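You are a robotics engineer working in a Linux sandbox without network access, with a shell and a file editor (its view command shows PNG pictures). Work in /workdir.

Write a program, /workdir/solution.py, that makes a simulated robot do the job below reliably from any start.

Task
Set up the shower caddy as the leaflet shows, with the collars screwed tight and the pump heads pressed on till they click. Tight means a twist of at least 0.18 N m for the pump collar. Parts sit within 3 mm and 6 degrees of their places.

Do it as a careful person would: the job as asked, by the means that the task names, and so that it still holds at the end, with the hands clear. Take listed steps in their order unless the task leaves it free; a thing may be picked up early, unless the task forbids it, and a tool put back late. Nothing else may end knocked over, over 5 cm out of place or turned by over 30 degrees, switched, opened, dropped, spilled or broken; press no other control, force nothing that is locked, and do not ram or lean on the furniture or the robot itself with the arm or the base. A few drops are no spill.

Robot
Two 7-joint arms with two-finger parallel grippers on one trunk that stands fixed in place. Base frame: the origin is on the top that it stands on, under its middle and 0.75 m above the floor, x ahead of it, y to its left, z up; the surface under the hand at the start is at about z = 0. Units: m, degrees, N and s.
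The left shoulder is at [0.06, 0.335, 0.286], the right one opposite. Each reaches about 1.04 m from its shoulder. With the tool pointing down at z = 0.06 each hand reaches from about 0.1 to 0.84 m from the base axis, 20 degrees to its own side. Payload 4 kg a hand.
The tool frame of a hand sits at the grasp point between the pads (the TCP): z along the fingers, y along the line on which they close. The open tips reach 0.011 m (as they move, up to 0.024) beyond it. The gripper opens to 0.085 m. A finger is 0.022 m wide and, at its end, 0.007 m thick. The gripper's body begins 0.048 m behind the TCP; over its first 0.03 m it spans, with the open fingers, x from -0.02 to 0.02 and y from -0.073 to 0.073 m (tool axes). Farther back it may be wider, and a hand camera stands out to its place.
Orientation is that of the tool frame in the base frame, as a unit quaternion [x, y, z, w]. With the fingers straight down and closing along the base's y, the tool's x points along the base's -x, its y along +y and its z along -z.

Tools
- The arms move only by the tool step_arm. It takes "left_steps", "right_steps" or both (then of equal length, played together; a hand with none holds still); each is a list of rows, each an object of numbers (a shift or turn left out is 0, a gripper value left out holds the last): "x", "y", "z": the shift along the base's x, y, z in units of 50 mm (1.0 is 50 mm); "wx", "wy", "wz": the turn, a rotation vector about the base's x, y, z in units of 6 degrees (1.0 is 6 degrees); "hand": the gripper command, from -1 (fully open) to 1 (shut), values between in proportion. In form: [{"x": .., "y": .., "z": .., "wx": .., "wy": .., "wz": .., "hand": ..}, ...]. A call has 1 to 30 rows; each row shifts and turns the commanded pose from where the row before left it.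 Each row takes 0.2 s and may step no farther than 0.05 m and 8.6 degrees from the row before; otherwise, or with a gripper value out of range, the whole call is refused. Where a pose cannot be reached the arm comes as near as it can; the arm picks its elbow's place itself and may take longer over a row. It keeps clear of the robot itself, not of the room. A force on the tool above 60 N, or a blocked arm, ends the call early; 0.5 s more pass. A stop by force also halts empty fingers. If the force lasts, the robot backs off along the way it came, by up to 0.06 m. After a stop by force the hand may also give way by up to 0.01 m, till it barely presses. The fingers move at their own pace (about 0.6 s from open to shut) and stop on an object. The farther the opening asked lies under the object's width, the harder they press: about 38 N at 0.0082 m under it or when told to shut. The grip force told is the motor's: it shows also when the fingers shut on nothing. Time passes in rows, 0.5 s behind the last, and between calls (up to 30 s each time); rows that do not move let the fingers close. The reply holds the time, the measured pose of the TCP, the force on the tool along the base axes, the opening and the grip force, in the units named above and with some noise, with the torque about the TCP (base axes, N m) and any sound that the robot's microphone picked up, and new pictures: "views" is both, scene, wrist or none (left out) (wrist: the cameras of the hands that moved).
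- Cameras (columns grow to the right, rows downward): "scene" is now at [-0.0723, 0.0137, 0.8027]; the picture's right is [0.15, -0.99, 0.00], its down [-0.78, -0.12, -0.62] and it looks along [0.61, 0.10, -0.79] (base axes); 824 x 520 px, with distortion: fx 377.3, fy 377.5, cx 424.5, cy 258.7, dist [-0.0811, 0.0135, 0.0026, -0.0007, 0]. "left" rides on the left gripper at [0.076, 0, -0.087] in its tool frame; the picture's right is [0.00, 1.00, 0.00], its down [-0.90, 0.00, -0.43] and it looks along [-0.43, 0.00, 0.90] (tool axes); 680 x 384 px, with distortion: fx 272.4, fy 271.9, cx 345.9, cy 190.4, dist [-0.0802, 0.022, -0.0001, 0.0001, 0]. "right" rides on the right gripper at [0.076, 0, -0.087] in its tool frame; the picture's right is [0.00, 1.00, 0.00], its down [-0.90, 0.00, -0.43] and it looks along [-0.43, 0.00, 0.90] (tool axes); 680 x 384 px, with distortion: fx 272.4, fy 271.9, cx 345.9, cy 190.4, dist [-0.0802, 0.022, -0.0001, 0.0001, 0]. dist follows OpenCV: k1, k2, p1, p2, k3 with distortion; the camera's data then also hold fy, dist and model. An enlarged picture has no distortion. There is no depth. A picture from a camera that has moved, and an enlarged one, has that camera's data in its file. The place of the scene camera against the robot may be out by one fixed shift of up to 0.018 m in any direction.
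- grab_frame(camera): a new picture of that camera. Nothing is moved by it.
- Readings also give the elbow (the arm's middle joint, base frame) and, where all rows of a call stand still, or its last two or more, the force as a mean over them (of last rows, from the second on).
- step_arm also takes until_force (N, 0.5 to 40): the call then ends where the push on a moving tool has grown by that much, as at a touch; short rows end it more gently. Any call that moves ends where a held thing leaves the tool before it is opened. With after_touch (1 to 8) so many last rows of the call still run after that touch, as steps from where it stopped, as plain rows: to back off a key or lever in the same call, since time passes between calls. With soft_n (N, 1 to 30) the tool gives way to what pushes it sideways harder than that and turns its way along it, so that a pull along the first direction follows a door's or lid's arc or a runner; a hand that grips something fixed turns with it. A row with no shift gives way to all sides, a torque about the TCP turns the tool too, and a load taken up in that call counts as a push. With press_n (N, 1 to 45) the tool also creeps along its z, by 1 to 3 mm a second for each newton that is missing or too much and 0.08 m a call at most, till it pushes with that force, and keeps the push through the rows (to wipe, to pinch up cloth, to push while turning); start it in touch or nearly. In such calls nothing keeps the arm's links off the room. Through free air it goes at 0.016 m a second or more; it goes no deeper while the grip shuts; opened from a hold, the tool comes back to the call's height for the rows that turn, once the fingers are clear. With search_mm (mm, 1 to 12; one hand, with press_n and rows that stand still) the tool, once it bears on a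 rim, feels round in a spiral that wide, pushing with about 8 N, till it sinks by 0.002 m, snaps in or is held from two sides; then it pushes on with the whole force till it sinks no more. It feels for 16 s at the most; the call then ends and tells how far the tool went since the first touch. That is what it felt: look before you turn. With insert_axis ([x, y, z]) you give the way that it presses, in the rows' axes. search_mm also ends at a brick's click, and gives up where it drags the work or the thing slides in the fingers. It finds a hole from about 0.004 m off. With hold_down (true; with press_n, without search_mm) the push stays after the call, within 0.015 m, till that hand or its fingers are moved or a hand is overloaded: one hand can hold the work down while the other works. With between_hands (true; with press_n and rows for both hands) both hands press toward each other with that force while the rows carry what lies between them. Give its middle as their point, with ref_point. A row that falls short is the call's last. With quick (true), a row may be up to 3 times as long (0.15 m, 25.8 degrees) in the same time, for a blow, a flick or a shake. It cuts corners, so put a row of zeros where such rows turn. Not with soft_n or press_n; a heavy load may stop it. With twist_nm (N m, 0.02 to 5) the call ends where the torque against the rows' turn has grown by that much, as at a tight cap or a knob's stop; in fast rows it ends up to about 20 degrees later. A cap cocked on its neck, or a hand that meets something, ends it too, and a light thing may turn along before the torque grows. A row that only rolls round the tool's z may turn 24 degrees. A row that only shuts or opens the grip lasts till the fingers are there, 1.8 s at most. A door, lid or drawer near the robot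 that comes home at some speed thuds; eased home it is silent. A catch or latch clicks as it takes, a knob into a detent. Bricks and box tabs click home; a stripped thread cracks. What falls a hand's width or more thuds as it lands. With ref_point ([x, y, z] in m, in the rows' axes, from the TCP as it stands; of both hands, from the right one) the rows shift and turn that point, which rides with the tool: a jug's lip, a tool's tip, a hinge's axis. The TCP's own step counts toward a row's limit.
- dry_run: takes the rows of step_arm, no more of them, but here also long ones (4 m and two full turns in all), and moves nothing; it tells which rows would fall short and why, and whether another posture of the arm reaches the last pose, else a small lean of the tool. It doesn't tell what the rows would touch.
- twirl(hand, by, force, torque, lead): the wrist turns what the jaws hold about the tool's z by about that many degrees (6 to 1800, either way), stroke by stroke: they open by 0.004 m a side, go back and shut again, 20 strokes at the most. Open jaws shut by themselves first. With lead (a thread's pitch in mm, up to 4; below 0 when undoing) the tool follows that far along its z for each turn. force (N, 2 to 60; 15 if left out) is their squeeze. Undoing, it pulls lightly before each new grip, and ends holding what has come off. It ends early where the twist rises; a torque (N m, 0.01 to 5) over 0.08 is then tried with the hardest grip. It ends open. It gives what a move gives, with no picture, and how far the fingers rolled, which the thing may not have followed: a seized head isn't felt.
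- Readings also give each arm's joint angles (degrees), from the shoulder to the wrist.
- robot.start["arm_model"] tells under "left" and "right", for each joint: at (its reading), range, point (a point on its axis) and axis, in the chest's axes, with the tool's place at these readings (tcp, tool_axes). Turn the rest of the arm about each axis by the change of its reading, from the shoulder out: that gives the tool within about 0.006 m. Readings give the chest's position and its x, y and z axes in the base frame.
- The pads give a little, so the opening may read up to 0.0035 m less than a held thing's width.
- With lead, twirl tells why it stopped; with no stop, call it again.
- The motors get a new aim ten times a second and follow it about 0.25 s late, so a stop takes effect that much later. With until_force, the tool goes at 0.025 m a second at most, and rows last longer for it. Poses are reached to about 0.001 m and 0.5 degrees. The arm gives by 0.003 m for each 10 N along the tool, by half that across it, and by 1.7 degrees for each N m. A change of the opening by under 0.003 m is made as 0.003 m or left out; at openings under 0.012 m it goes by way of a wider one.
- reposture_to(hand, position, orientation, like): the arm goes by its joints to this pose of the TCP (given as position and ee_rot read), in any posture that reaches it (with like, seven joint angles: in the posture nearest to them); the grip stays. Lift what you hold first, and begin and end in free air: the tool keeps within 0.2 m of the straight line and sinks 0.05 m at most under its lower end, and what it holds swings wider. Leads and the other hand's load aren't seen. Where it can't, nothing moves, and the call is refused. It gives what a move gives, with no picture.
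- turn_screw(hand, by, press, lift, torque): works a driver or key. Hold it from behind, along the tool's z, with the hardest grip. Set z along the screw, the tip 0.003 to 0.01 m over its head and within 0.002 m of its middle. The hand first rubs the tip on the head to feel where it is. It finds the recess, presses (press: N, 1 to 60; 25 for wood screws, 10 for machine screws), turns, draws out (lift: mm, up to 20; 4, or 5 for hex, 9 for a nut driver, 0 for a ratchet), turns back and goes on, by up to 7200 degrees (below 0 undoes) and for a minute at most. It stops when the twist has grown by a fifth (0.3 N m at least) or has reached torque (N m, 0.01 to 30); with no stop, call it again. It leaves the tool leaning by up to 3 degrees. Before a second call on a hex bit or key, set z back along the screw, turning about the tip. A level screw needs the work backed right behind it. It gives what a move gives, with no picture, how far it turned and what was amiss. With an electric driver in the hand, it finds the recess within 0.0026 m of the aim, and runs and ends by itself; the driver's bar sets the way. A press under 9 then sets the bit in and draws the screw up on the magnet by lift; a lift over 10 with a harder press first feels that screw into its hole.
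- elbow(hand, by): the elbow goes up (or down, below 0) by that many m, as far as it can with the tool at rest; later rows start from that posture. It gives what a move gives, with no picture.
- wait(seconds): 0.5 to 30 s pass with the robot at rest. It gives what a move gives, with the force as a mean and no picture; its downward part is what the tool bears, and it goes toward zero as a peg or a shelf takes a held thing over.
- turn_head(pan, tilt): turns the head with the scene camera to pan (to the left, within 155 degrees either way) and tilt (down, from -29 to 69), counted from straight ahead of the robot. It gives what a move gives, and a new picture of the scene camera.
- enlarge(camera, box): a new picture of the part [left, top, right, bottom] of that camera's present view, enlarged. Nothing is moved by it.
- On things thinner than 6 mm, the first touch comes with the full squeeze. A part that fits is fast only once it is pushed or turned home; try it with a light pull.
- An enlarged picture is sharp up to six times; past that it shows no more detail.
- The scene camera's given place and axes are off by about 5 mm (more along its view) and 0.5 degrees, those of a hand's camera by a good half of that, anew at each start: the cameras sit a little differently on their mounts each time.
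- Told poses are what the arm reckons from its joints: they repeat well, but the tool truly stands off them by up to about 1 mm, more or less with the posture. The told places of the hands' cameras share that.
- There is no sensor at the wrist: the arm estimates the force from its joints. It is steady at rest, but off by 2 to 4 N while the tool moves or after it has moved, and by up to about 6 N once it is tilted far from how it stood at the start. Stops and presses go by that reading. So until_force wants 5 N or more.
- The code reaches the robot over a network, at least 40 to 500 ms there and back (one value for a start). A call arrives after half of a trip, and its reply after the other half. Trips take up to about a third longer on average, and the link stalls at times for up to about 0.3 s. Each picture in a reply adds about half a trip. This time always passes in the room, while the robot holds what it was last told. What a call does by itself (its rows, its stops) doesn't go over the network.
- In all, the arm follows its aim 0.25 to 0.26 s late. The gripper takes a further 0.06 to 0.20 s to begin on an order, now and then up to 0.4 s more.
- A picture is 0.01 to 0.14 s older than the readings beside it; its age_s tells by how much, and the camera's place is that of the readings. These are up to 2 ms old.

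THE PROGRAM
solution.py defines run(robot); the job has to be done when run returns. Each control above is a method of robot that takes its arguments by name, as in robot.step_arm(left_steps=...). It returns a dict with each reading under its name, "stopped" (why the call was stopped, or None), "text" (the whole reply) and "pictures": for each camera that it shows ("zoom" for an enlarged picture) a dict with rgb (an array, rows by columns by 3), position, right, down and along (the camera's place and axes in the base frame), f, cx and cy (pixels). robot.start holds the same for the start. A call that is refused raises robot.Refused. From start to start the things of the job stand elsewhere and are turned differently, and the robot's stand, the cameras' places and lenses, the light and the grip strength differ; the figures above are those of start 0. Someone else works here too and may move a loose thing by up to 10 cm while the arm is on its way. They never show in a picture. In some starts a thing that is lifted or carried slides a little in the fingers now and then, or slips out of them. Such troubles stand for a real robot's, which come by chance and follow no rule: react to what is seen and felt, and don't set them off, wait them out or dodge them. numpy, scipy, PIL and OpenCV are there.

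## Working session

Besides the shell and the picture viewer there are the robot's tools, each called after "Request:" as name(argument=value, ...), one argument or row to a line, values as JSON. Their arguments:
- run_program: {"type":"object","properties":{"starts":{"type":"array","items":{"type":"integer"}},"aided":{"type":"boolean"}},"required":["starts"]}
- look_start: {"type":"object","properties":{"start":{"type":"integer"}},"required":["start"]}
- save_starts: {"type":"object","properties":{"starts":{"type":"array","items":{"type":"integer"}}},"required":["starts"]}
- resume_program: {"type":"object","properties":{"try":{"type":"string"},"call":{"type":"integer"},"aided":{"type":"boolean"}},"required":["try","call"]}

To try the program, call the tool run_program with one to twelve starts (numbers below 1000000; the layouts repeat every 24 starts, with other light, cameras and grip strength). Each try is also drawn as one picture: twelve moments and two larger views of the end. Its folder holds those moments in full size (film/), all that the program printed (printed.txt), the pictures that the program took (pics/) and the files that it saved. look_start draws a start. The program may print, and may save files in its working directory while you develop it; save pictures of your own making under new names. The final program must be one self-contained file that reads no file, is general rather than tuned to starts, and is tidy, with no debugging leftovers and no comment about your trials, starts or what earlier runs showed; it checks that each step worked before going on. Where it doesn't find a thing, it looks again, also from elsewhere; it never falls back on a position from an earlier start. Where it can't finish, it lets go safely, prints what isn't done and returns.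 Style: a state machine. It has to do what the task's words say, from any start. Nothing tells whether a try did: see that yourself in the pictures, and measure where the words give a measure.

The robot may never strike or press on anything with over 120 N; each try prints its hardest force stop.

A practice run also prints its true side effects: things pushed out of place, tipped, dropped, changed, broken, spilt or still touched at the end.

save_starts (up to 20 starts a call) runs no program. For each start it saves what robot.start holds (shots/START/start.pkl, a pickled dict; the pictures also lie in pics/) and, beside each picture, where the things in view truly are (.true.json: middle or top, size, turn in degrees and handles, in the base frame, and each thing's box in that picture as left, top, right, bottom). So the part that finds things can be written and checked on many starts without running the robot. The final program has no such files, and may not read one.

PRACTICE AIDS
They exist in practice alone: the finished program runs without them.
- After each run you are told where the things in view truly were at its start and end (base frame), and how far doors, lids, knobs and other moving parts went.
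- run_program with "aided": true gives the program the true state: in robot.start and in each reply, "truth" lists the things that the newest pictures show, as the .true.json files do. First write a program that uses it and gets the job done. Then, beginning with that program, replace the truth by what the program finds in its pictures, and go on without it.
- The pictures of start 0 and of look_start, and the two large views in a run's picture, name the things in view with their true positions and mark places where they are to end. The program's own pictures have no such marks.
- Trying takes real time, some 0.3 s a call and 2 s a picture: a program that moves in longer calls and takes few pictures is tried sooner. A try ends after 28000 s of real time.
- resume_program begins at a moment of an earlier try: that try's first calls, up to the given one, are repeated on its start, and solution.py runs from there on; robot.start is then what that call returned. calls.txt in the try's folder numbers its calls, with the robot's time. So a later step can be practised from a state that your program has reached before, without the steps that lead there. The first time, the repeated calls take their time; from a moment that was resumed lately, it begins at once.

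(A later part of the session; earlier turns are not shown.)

View /workdir/scratch/o.png

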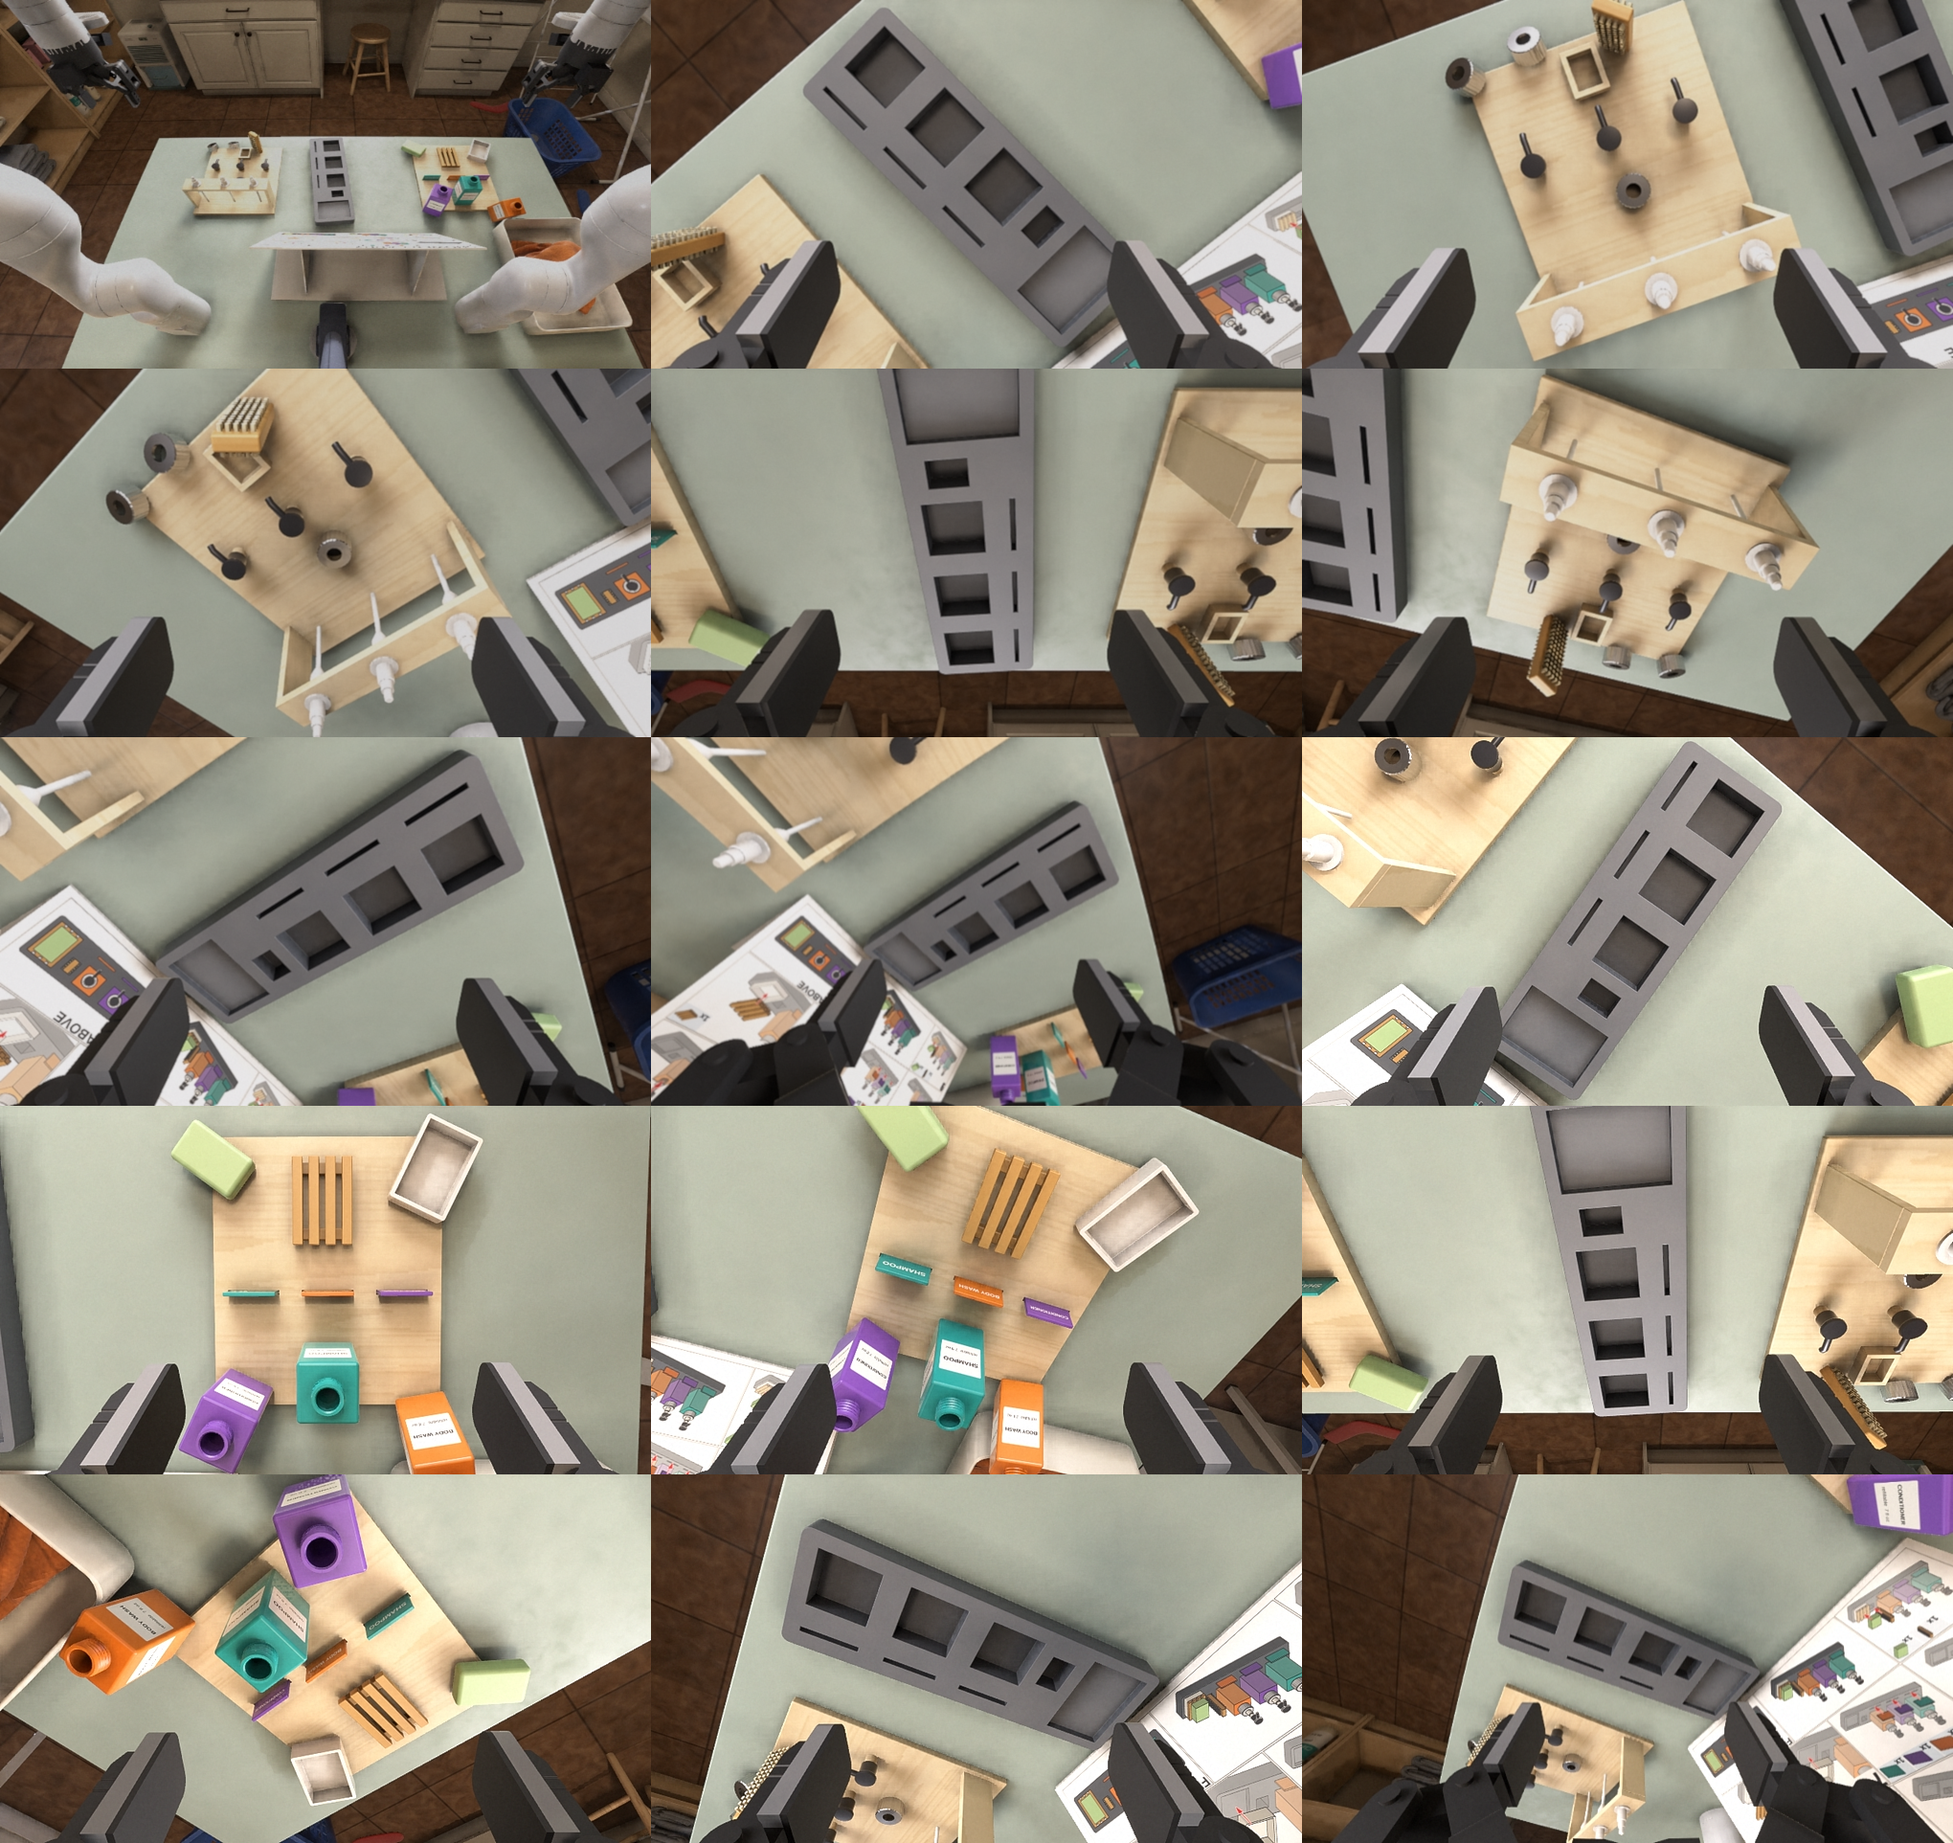

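Request:
run_program(
  starts=[4,5,6,7,8,9,10,11,12,13],
  aided=true,
)

```text
start 4: the program ran to its end; ended at 77 s after 33 calls; force stops 0; side effects: none; picture: runs/009_start4/film.png
truly, at the start (base frame, m): shower caddy middle [0.524, -0.098, 0.015], turned 98.0 degrees; refill bottle middle [0.424, -0.406, 0.068], turned -124.0 degrees; pump tube middle [0.412, 0.152, 0.084], turned 88.0 degrees; name plate middle [0.48, -0.345, 0.021], turned 90.0 degrees; refill bottle middle [0.398, -0.319, 0.068], turned -142.0 degrees; pump tube middle [0.414, 0.227, 0.084], turned 88.0 degrees; name plate middle [0.48, -0.495, 0.021], turned 90.0 degrees; refill bottle middle [0.409, -0.61, 0.025], turned 14.0 degrees; pump tube middle [0.417, 0.302, 0.084], turned 88.0 degrees; name plate middle [0.48, -0.42, 0.021], turned 90.0 degrees; drip dish middle [0.55, -0.511, 0.023], turned 57.0 degrees; soap grid middle [0.57, -0.415, 0.02], turned 90.0 degrees; olive soap middle [0.62, -0.326, 0.023], turned -120.0 degrees; hand brush middle [0.619, 0.32, 0.054], turned 132.0 degrees; pump collar middle [0.476, 0.149, 0.019], turned 88.0 degrees; pump head middle [0.547, 0.147, 0.032], turned 88.0 degrees
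truly, at the end (base frame, m): shower caddy middle [0.524, -0.098, 0.015], turned 98.0 degrees; refill bottle middle [0.424, -0.406, 0.068], turned -124.0 degrees; pump tube middle [0.412, 0.152, 0.084], turned 88.0 degrees; name plate middle [0.48, -0.345, 0.021], turned 90.0 degrees; refill bottle middle [0.398, -0.319, 0.068], turned -142.0 degrees; pump tube middle [0.414, 0.227, 0.084], turned 88.0 degrees; name plate middle [0.48, -0.495, 0.021], turned 90.0 degrees; refill bottle middle [0.409, -0.61, 0.025], turned 14.0 degrees; pump tube middle [0.417, 0.302, 0.084], turned 88.0 degrees; name plate middle [0.48, -0.42, 0.021], turned 90.0 degrees; drip dish middle [0.55, -0.511, 0.023], turned 57.0 degrees; soap grid middle [0.57, -0.415, 0.02], turned 90.0 degrees; olive soap middle [0.62, -0.326, 0.023], turned -120.0 degrees; hand brush middle [0.619, 0.32, 0.054], turned 132.0 degrees; pump collar middle [0.476, 0.149, 0.019], turned 88.0 degrees; pump head middle [0.547, 0.147, 0.032], turned 88.0 degrees

start 5: the program ran to its end; ended at 73 s after 33 calls; force stops 0; side effects: none; picture: runs/009_start5/film.png
truly, at the start (base frame, m): shower caddy middle [0.577, -0.014, 0.015], turned -39.0 degrees; refill bottle middle [0.687, -0.305, 0.068], turned -172.0 degrees; pump tube middle [0.293, 0.084, 0.084], turned 134.0 degrees; name plate middle [0.689, -0.223, 0.021], turned 135.0 degrees; refill bottle middle [0.625, -0.236, 0.068], turned 132.0 degrees; pump tube middle [0.241, 0.138, 0.084], turned 134.0 degrees; name plate middle [0.795, -0.329, 0.021], turned 135.0 degrees; refill bottle middle [0.74, -0.427, 0.068], turned 6.0 degrees; pump tube middle [0.189, 0.192, 0.084], turned 134.0 degrees; name plate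 middle [0.742, -0.276, 0.021], turned 135.0 degrees; drip dish middle [0.859, -0.265, 0.023], turned 135.0 degrees; soap grid middle [0.803, -0.209, 0.02], turned 135.0 degrees; olive soap middle [0.75, -0.156, 0.023], turned 135.0 degrees; hand brush middle [0.327, 0.359, 0.054], turned -29.0 degrees; pump collar middle [0.342, 0.096, 0.019], turned 134.0 degrees; pump head middle [0.391, 0.178, 0.032], turned 134.0 degrees
truly, at the end (base frame, m): shower caddy middle [0.577, -0.014, 0.015], turned -39.0 degrees; refill bottle middle [0.687, -0.305, 0.068], turned -172.0 degrees; pump tube middle [0.293, 0.084, 0.084], turned 134.0 degrees; name plate middle [0.689, -0.223, 0.021], turned 135.0 degrees; refill bottle middle [0.625, -0.236, 0.068], turned 132.0 degrees; pump tube middle [0.241, 0.138, 0.084], turned 134.0 degrees; name plate middle [0.795, -0.329, 0.021], turned 135.0 degrees; refill bottle middle [0.74, -0.427, 0.068], turned 6.0 degrees; pump tube middle [0.189, 0.192, 0.084], turned 134.0 degrees; name plate middle [0.742, -0.276, 0.021], turned 135.0 degrees; drip dish middle [0.859, -0.265, 0.023], turned 135.0 degrees; soap grid middle [0.803, -0.209, 0.02], turned 135.0 degrees; olive soap middle [0.75, -0.156, 0.023], turned 135.0 degrees; hand brush middle [0.327, 0.359, 0.054], turned -29.0 degrees; pump collar middle [0.342, 0.096, 0.019], turned 134.0 degrees; pump head middle [0.391, 0.178, 0.032], turned 134.0 degrees

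start 6: the program ran to its end; ended at 82 s after 32 calls; force stops 0; side effects: none; picture: runs/009_start6/film.png
truly, at the start (base frame, m): shower caddy middle [0.49, -0.066, 0.015], turned 131.0 degrees; refill bottle middle [0.68, -0.335, 0.068], turned 135.0 degrees; pump tube middle [0.267, 0.06, 0.084], turned 130.0 degrees; name plate middle [0.68, -0.229, 0.021], turned 135.0 degrees; refill bottle middle [0.627, -0.281, 0.068], turned 135.0 degrees; pump tube middle [0.219, 0.118, 0.084], turned 130.0 degrees; name plate middle [0.786, -0.335, 0.021], turned 135.0 degrees; refill bottle middle [0.733, -0.388, 0.068], turned 135.0 degrees; pump tube middle [0.17, 0.175, 0.084], turned 130.0 degrees; name plate middle [0.733, -0.282, 0.021], turned 135.0 degrees; drip dish middle [0.85, -0.272, 0.023], turned 135.0 degrees; soap grid middle [0.793, -0.215, 0.02], turned 135.0 degrees; olive soap middle [0.739, -0.105, 0.021], turned -138.0 degrees; hand brush middle [0.368, 0.243, 0.054], turned 130.0 degrees; pump collar middle [0.341, 0.087, 0.019], turned 16.0 degrees; pump head middle [0.371, 0.147, 0.032], turned 130.0 degrees
truly, at the end (base frame, m): shower caddy middle [0.49, -0.066, 0.015], turned 131.0 degrees; refill bottle middle [0.68, -0.335, 0.068], turned 135.0 degrees; pump tube middle [0.267, 0.06, 0.084], turned 130.0 degrees; name plate middle [0.68, -0.229, 0.021], turned 135.0 degrees; refill bottle middle [0.627, -0.281, 0.068], turned 135.0 degrees; pump tube middle [0.219, 0.118, 0.084], turned 130.0 degrees; name plate middle [0.786, -0.335, 0.021], turned 135.0 degrees; refill bottle middle [0.733, -0.388, 0.068], turned 135.0 degrees; pump tube middle [0.17, 0.175, 0.084], turned 130.0 degrees; name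 plate middle [0.733, -0.282, 0.021], turned 135.0 degrees; drip dish middle [0.85, -0.272, 0.023], turned 135.0 degrees; soap grid middle [0.793, -0.215, 0.02], turned 135.0 degrees; olive soap middle [0.739, -0.105, 0.021], turned -138.0 degrees; hand brush middle [0.368, 0.243, 0.054], turned 130.0 degrees; pump collar middle [0.341, 0.087, 0.019], turned 16.0 degrees; pump head middle [0.371, 0.147, 0.032], turned 130.0 degrees

start 7: the program ran to its end; ended at 70 s after 32 calls; force stops 0; side effects: none; picture: runs/009_start7/film.png
truly, at the start (base frame, m): shower caddy middle [0.483, -0.065, 0.015], turned -38.0 degrees; refill bottle middle [0.405, -0.37, 0.068], turned 90.0 degrees; pump tube middle [0.4, 0.199, 0.084], turned 88.0 degrees; name plate middle [0.48, -0.295, 0.021], turned 90.0 degrees; refill bottle middle [0.405, -0.295, 0.068], turned 90.0 degrees; pump tube middle [0.403, 0.274, 0.084], turned 88.0 degrees; name plate middle [0.48, -0.445, 0.021], turned 90.0 degrees; refill bottle middle [0.367, -0.467, 0.068], turned 18.0 degrees; pump tube middle [0.406, 0.349, 0.084], turned 88.0 degrees; name plate middle [0.48, -0.37, 0.021], turned 90.0 degrees; drip dish middle [0.556, -0.491, 0.022], turned 76.0 degrees; soap grid middle [0.57, -0.365, 0.02], turned 90.0 degrees; olive soap middle [0.547, -0.277, 0.023], turned -144.0 degrees; hand brush middle [0.611, 0.332, 0.054], turned -141.0 degrees; pump collar middle [0.611, 0.22, 0.019], turned -32.0 degrees; pump head middle [0.536, 0.194, 0.032], turned 88.0 degrees
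truly, at the end (base frame, m): shower caddy middle [0.483, -0.065, 0.015], turned -38.0 degrees; refill bottle middle [0.405, -0.37, 0.068], turned 90.0 degrees; pump tube middle [0.4, 0.199, 0.084], turned 88.0 degrees; name plate middle [0.48, -0.295, 0.021], turned 90.0 degrees; refill bottle middle [0.405, -0.295, 0.068], turned 90.0 degrees; pump tube middle [0.403, 0.274, 0.084], turned 88.0 degrees; name plate middle [0.48, -0.445, 0.021], turned 90.0 degrees; refill bottle middle [0.367, -0.467, 0.068], turned 18.0 degrees; pump tube middle [0.406, 0.349, 0.084], turned 88.0 degrees; name plate middle [0.48, -0.37, 0.021], turned 90.0 degrees; drip dish middle [0.556, -0.491, 0.022], turned 76.0 degrees; soap grid middle [0.57, -0.365, 0.02], turned 90.0 degrees; olive soap middle [0.547, -0.277, 0.023], turned -144.0 degrees; hand brush middle [0.611, 0.332, 0.054], turned -141.0 degrees; pump collar middle [0.611, 0.22, 0.019], turned -32.0 degrees; pump head middle [0.536, 0.194, 0.032], turned 88.0 degrees

start 8: the program ran to its end; ended at 76 s after 33 calls; force stops 0; side effects: none; picture: runs/009_start8/film.png
truly, at the start (base frame, m): shower caddy middle [0.528, -0.038, 0.015], turned 89.0 degrees; refill bottle middle [0.376, -0.401, 0.068], turned -36.0 degrees; pump tube middle [0.405, 0.195, 0.084], turned 90.0 degrees; name plate middle [0.48, -0.295, 0.021], turned 90.0 degrees; refill bottle middle [0.44, -0.172, 0.025], turned -97.0 degrees; pump tube middle [0.405, 0.27, 0.084], turned 90.0 degrees; name plate middle [0.48, -0.445, 0.021], turned 90.0 degrees; refill bottle middle [0.408, -0.509, 0.063], turned 138.0 degrees; pump tube middle [0.405, 0.345, 0.084], turned 90.0 degrees; name plate middle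 [0.48, -0.37, 0.021], turned 90.0 degrees; drip dish middle [0.542, -0.457, 0.023], turned -160.0 degrees; soap grid middle [0.57, -0.365, 0.02], turned 90.0 degrees; olive soap middle [0.543, -0.266, 0.023], turned -169.0 degrees; hand brush middle [0.338, 0.363, 0.044], turned -22.0 degrees; pump collar middle [0.627, 0.214, 0.019], turned -47.0 degrees; pump head middle [0.54, 0.195, 0.032], turned 90.0 degrees
truly, at the end (base frame, m): shower caddy middle [0.528, -0.038, 0.015], turned 89.0 degrees; refill bottle middle [0.376, -0.401, 0.068], turned -36.0 degrees; pump tube middle [0.405, 0.195, 0.084], turned 90.0 degrees; name plate middle [0.48, -0.295, 0.021], turned 90.0 degrees; refill bottle middle [0.44, -0.172, 0.025], turned -97.0 degrees; pump tube middle [0.405, 0.27, 0.084], turned 90.0 degrees; name plate middle [0.48, -0.445, 0.021], turned 90.0 degrees; refill bottle middle [0.408, -0.509, 0.063], turned 138.0 degrees; pump tube middle [0.405, 0.345, 0.084], turned 90.0 degrees; name plate middle [0.48, -0.37, 0.021], turned 90.0 degrees; drip dish middle [0.542, -0.457, 0.023], turned -160.0 degrees; soap grid middle [0.57, -0.365, 0.02], turned 90.0 degrees; olive soap middle [0.543, -0.266, 0.023], turned -169.0 degrees; hand brush middle [0.338, 0.363, 0.044], turned -22.0 degrees; pump collar middle [0.627, 0.214, 0.019], turned -47.0 degrees; pump head middle [0.54, 0.195, 0.032], turned 90.0 degrees

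start 9: the program ran to its end; ended at 79 s after 33 calls; force stops 0; side effects: none; picture: runs/009_start9/film.png
truly, at the start (base frame, m): shower caddy middle [0.481, -0.153, 0.015], turned 59.0 degrees; refill bottle middle [0.607, -0.424, 0.068], turned -137.0 degrees; pump tube middle [0.422, 0.114, 0.084], turned 83.0 degrees; name plate middle [0.481, -0.395, 0.021], turned 88.0 degrees; refill bottle middle [0.406, -0.392, 0.068], turned 88.0 degrees; pump tube middle [0.422, 0.189, 0.084], turned 96.0 degrees; name plate middle [0.476, -0.545, 0.021], turned 88.0 degrees; refill bottle middle [0.395, -0.573, 0.068], turned 119.0 degrees; pump tube middle [0.422, 0.264, 0.084], turned 101.0 degrees; name plate middle [0.479, -0.47, 0.021], turned 88.0 degrees; drip dish middle [0.543, -0.592, 0.022], turned 176.0 degrees; soap grid middle [0.626, -0.517, 0.02], turned 172.0 degrees; olive soap middle [0.525, -0.386, 0.023], turned 176.0 degrees; hand brush middle [0.473, 0.167, 0.021], turned 5.0 degrees; pump collar middle [0.616, 0.29, 0.019], turned -33.0 degrees; pump head middle [0.558, 0.112, 0.032], turned 81.0 degrees
truly, at the end (base frame, m): shower caddy middle [0.481, -0.153, 0.015], turned 59.0 degrees; refill bottle middle [0.607, -0.424, 0.068], turned -137.0 degrees; pump tube middle [0.422, 0.114, 0.084], turned 83.0 degrees; name plate middle [0.481, -0.395, 0.021], turned 88.0 degrees; refill bottle middle [0.406, -0.392, 0.068], turned 88.0 degrees; pump tube middle [0.422, 0.189, 0.084], turned 96.0 degrees; name plate middle [0.476, -0.545, 0.021], turned 88.0 degrees; refill bottle middle [0.395, -0.573, 0.068], turned 119.0 degrees; pump tube middle [0.422, 0.264, 0.084], turned 101.0 degrees; name plate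 middle [0.479, -0.47, 0.021], turned 88.0 degrees; drip dish middle [0.543, -0.592, 0.022], turned 176.0 degrees; soap grid middle [0.626, -0.517, 0.02], turned 172.0 degrees; olive soap middle [0.525, -0.386, 0.023], turned 176.0 degrees; hand brush middle [0.473, 0.167, 0.021], turned 5.0 degrees; pump collar middle [0.616, 0.29, 0.019], turned -33.0 degrees; pump head middle [0.558, 0.112, 0.032], turned 81.0 degrees

start 10: the program ran to its end; ended at 75 s after 32 calls; force stops 0; side effects: none; picture: runs/009_start10/film.png
truly, at the start (base frame, m): shower caddy middle [0.507, -0.035, 0.015], turned -169.0 degrees; refill bottle middle [0.701, -0.303, 0.068], turned 132.0 degrees; pump tube middle [0.29, 0.071, 0.084], turned 135.0 degrees; name plate middle [0.707, -0.197, 0.021], turned 132.0 degrees; refill bottle middle [0.651, -0.247, 0.068], turned 132.0 degrees; pump tube middle [0.237, 0.124, 0.084], turned 135.0 degrees; name plate middle [0.807, -0.309, 0.021], turned 132.0 degrees; refill bottle middle [0.751, -0.359, 0.068], turned 132.0 degrees; pump tube middle [0.184, 0.177, 0.084], turned 135.0 degrees; name plate middle [0.757, -0.253, 0.021], turned 132.0 degrees; drip dish middle [0.874, -0.279, 0.023], turned -82.0 degrees; soap grid middle [0.821, -0.19, 0.02], turned 132.0 degrees; olive soap middle [0.771, -0.134, 0.023], turned 132.0 degrees; hand brush middle [0.301, 0.331, 0.054], turned -72.0 degrees; pump collar middle [0.44, 0.215, 0.019], turned -110.0 degrees; pump head middle [0.386, 0.166, 0.032], turned 135.0 degrees
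truly, at the end (base frame, m): shower caddy middle [0.507, -0.035, 0.015], turned -169.0 degrees; refill bottle middle [0.701, -0.303, 0.068], turned 132.0 degrees; pump tube middle [0.29, 0.071, 0.084], turned 135.0 degrees; name plate middle [0.707, -0.197, 0.021], turned 132.0 degrees; refill bottle middle [0.651, -0.247, 0.068], turned 132.0 degrees; pump tube middle [0.237, 0.124, 0.084], turned 135.0 degrees; name plate middle [0.807, -0.309, 0.021], turned 132.0 degrees; refill bottle middle [0.751, -0.359, 0.068], turned 132.0 degrees; pump tube middle [0.184, 0.177, 0.084], turned 135.0 degrees; name plate middle [0.757, -0.253, 0.021], turned 132.0 degrees; drip dish middle [0.874, -0.279, 0.023], turned -82.0 degrees; soap grid middle [0.821, -0.19, 0.02], turned 132.0 degrees; olive soap middle [0.771, -0.134, 0.023], turned 132.0 degrees; hand brush middle [0.301, 0.331, 0.054], turned -72.0 degrees; pump collar middle [0.44, 0.215, 0.019], turned -110.0 degrees; pump head middle [0.386, 0.166, 0.032], turned 135.0 degrees

start 11: the program ran to its end; ended at 74 s after 33 calls; force stops 0; side effects: none; picture: runs/009_start11/film.png
truly, at the start (base frame, m): shower caddy middle [0.512, -0.026, 0.015], turned 137.0 degrees; refill bottle middle [0.373, -0.367, 0.068], turned 60.0 degrees; pump tube middle [0.405, 0.195, 0.084], turned 90.0 degrees; name plate middle [0.48, -0.295, 0.021], turned 90.0 degrees; refill bottle middle [0.384, -0.278, 0.068], turned -102.0 degrees; pump tube middle [0.405, 0.27, 0.084], turned 90.0 degrees; name plate middle [0.48, -0.445, 0.021], turned 90.0 degrees; refill bottle middle [0.339, -0.443, 0.061], turned -85.0 degrees; pump tube middle [0.405, 0.345, 0.084], turned 90.0 degrees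; name plate middle [0.48, -0.37, 0.021], turned 90.0 degrees; drip dish middle [0.565, -0.471, 0.023], turned -31.0 degrees; soap grid middle [0.57, -0.365, 0.02], turned 90.0 degrees; olive soap middle [0.609, -0.267, 0.023], turned -20.0 degrees; hand brush middle [0.486, 0.35, 0.054], turned 112.0 degrees; pump collar middle [0.461, 0.183, 0.019], turned 71.0 degrees; pump head middle [0.54, 0.195, 0.032], turned 90.0 degrees
truly, at the end (base frame, m): shower caddy middle [0.512, -0.026, 0.015], turned 137.0 degrees; refill bottle middle [0.373, -0.367, 0.068], turned 60.0 degrees; pump tube middle [0.405, 0.195, 0.084], turned 90.0 degrees; name plate middle [0.48, -0.295, 0.021], turned 90.0 degrees; refill bottle middle [0.384, -0.278, 0.068], turned -102.0 degrees; pump tube middle [0.405, 0.27, 0.084], turned 90.0 degrees; name plate middle [0.48, -0.445, 0.021], turned 90.0 degrees; refill bottle middle [0.339, -0.443, 0.061], turned -85.0 degrees; pump tube middle [0.405, 0.345, 0.084], turned 90.0 degrees; name plate middle [0.48, -0.37, 0.021], turned 90.0 degrees; drip dish middle [0.565, -0.471, 0.023], turned -31.0 degrees; soap grid middle [0.57, -0.365, 0.02], turned 90.0 degrees; olive soap middle [0.609, -0.267, 0.023], turned -20.0 degrees; hand brush middle [0.486, 0.35, 0.054], turned 112.0 degrees; pump collar middle [0.461, 0.183, 0.019], turned 71.0 degrees; pump head middle [0.54, 0.195, 0.032], turned 90.0 degrees

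start 12: the program ran to its end; ended at 71 s after 32 calls; force stops 0; side effects: none; picture: runs/009_start12/film.png
truly, at the start (base frame, m): shower caddy middle [0.484, -0.081, 0.015], turned 164.0 degrees; refill bottle middle [0.292, -0.386, 0.025], turned 30.0 degrees; pump tube middle [0.407, 0.189, 0.084], turned 90.0 degrees; name plate middle [0.482, -0.292, 0.021], turned 93.0 degrees; refill bottle middle [0.393, -0.185, 0.025], turned -75.0 degrees; pump tube middle [0.407, 0.264, 0.084], turned 90.0 degrees; name plate middle [0.491, -0.441, 0.021], turned 93.0 degrees; refill bottle middle [0.493, -0.538, 0.025], turned -43.0 degrees; pump tube middle [0.407, 0.339, 0.084], turned 90.0 degrees; name plate middle [0.487, -0.367, 0.021], turned 93.0 degrees; drip dish middle [0.559, -0.465, 0.023], turned -16.0 degrees; soap grid middle [0.576, -0.356, 0.02], turned 93.0 degrees; olive soap middle [0.545, -0.258, 0.023], turned 116.0 degrees; hand brush middle [0.601, 0.298, 0.054], turned 32.0 degrees; pump collar middle [0.472, 0.189, 0.019], turned 90.0 degrees; pump head middle [0.542, 0.188, 0.032], turned 90.0 degrees
truly, at the end (base frame, m): shower caddy middle [0.484, -0.081, 0.015], turned 164.0 degrees; refill bottle middle [0.292, -0.386, 0.025], turned 30.0 degrees; pump tube middle [0.407, 0.189, 0.084], turned 90.0 degrees; name plate middle [0.482, -0.292, 0.021], turned 93.0 degrees; refill bottle middle [0.393, -0.185, 0.025], turned -75.0 degrees; pump tube middle [0.407, 0.264, 0.084], turned 90.0 degrees; name plate middle [0.491, -0.441, 0.021], turned 93.0 degrees; refill bottle middle [0.493, -0.538, 0.025], turned -43.0 degrees; pump tube middle [0.407, 0.339, 0.084], turned 90.0 degrees; name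 plate middle [0.487, -0.367, 0.021], turned 93.0 degrees; drip dish middle [0.559, -0.465, 0.023], turned -16.0 degrees; soap grid middle [0.576, -0.356, 0.02], turned 93.0 degrees; olive soap middle [0.545, -0.258, 0.023], turned 116.0 degrees; hand brush middle [0.601, 0.298, 0.054], turned 32.0 degrees; pump collar middle [0.472, 0.189, 0.019], turned 90.0 degrees; pump head middle [0.542, 0.188, 0.032], turned 90.0 degrees

start 13: the program ran to its end; ended at 75 s after 32 calls; force stops 0; side effects: none; picture: runs/009_start13/film.png
truly, at the start (base frame, m): shower caddy middle [0.49, -0.151, 0.015], turned 2.0 degrees; refill bottle middle [0.4, -0.358, 0.068], turned 88.0 degrees; pump tube middle [0.439, 0.192, 0.084], turned 97.0 degrees; name plate middle [0.478, -0.286, 0.021], turned 88.0 degrees; refill bottle middle [0.393, -0.281, 0.068], turned -17.0 degrees; pump tube middle [0.431, 0.266, 0.084], turned 97.0 degrees; name plate middle [0.472, -0.436, 0.021], turned 88.0 degrees; refill bottle middle [0.397, -0.433, 0.068], turned 88.0 degrees; pump tube middle [0.422, 0.34, 0.084], turned 97.0 degrees; name plate middle [0.475, -0.361, 0.021], turned 88.0 degrees; drip dish middle [0.56, -0.491, 0.021], turned -164.0 degrees; soap grid middle [0.565, -0.36, 0.02], turned 88.0 degrees; olive soap middle [0.644, -0.262, 0.021], turned -65.0 degrees; hand brush middle [0.501, 0.283, 0.054], turned -68.0 degrees; pump collar middle [0.505, 0.219, 0.019], turned -151.0 degrees; pump head middle [0.574, 0.208, 0.032], turned 97.0 degrees
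truly, at the end (base frame, m): shower caddy middle [0.49, -0.151, 0.015], turned 2.0 degrees; refill bottle middle [0.4, -0.358, 0.068], turned 88.0 degrees; pump tube middle [0.439, 0.192, 0.084], turned 97.0 degrees; name plate middle [0.478, -0.286, 0.021], turned 88.0 degrees; refill bottle middle [0.393, -0.281, 0.068], turned -17.0 degrees; pump tube middle [0.431, 0.266, 0.084], turned 97.0 degrees; name plate middle [0.472, -0.436, 0.021], turned 88.0 degrees; refill bottle middle [0.397, -0.433, 0.068], turned 88.0 degrees; pump tube middle [0.422, 0.34, 0.084], turned 97.0 degrees; name plate middle [0.475, -0.361, 0.021], turned 88.0 degrees; drip dish middle [0.56, -0.491, 0.021], turned -164.0 degrees; soap grid middle [0.565, -0.36, 0.02], turned 88.0 degrees; olive soap middle [0.644, -0.262, 0.021], turned -65.0 degrees; hand brush middle [0.501, 0.283, 0.054], turned -68.0 degrees; pump collar middle [0.505, 0.219, 0.019], turned -151.0 degrees; pump head middle [0.574, 0.208, 0.032], turned 97.0 degrees
```

```bash
ls -la --time-style=full-iso /workdir/runs/009_*/log.pkl
```

```text
-rw-r--r-- 1 agent agent 12319745 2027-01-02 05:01:30.584832273 +0000 /workdir/runs/009_start10/log.pkl
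-rw-r--r-- 1 agent agent 12319745 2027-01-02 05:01:26.524832124 +0000 /workdir/runs/009_start11/log.pkl
-rw-r--r-- 1 agent agent 12319745 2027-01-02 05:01:11.344831570 +0000 /workdir/runs/009_start12/log.pkl
-rw-r--r-- 1 agent agent 12319745 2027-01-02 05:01:39.677945455 +0000 /workdir/runs/009_start13/log.pkl
-rw-r--r-- 1 agent agent 12319745 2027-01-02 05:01:12.092831597 +0000 /workdir/runs/009_start4/log.pkl
-rw-r--r-- 1 agent agent 12319745 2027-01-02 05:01:38.608832566 +0000 /workdir/runs/009_start5/log.pkl
-rw-r--r-- 1 agent agent 12319745 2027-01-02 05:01:30.780007675 +0000 /workdir/runs/009_start6/log.pkl
-rw-r--r-- 1 agent agent 12319745 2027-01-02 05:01:21.112831927 +0000 /workdir/runs/009_start7/log.pkl
-rw-r--r-- 1 agent agent 12319745 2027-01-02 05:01:12.120831598 +0000 /workdir/runs/009_start8/log.pkl
-rw-r--r-- 1 agent agent 12319740 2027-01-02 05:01:17.120831781 +0000 /workdir/runs/009_start9/log.pkl
```

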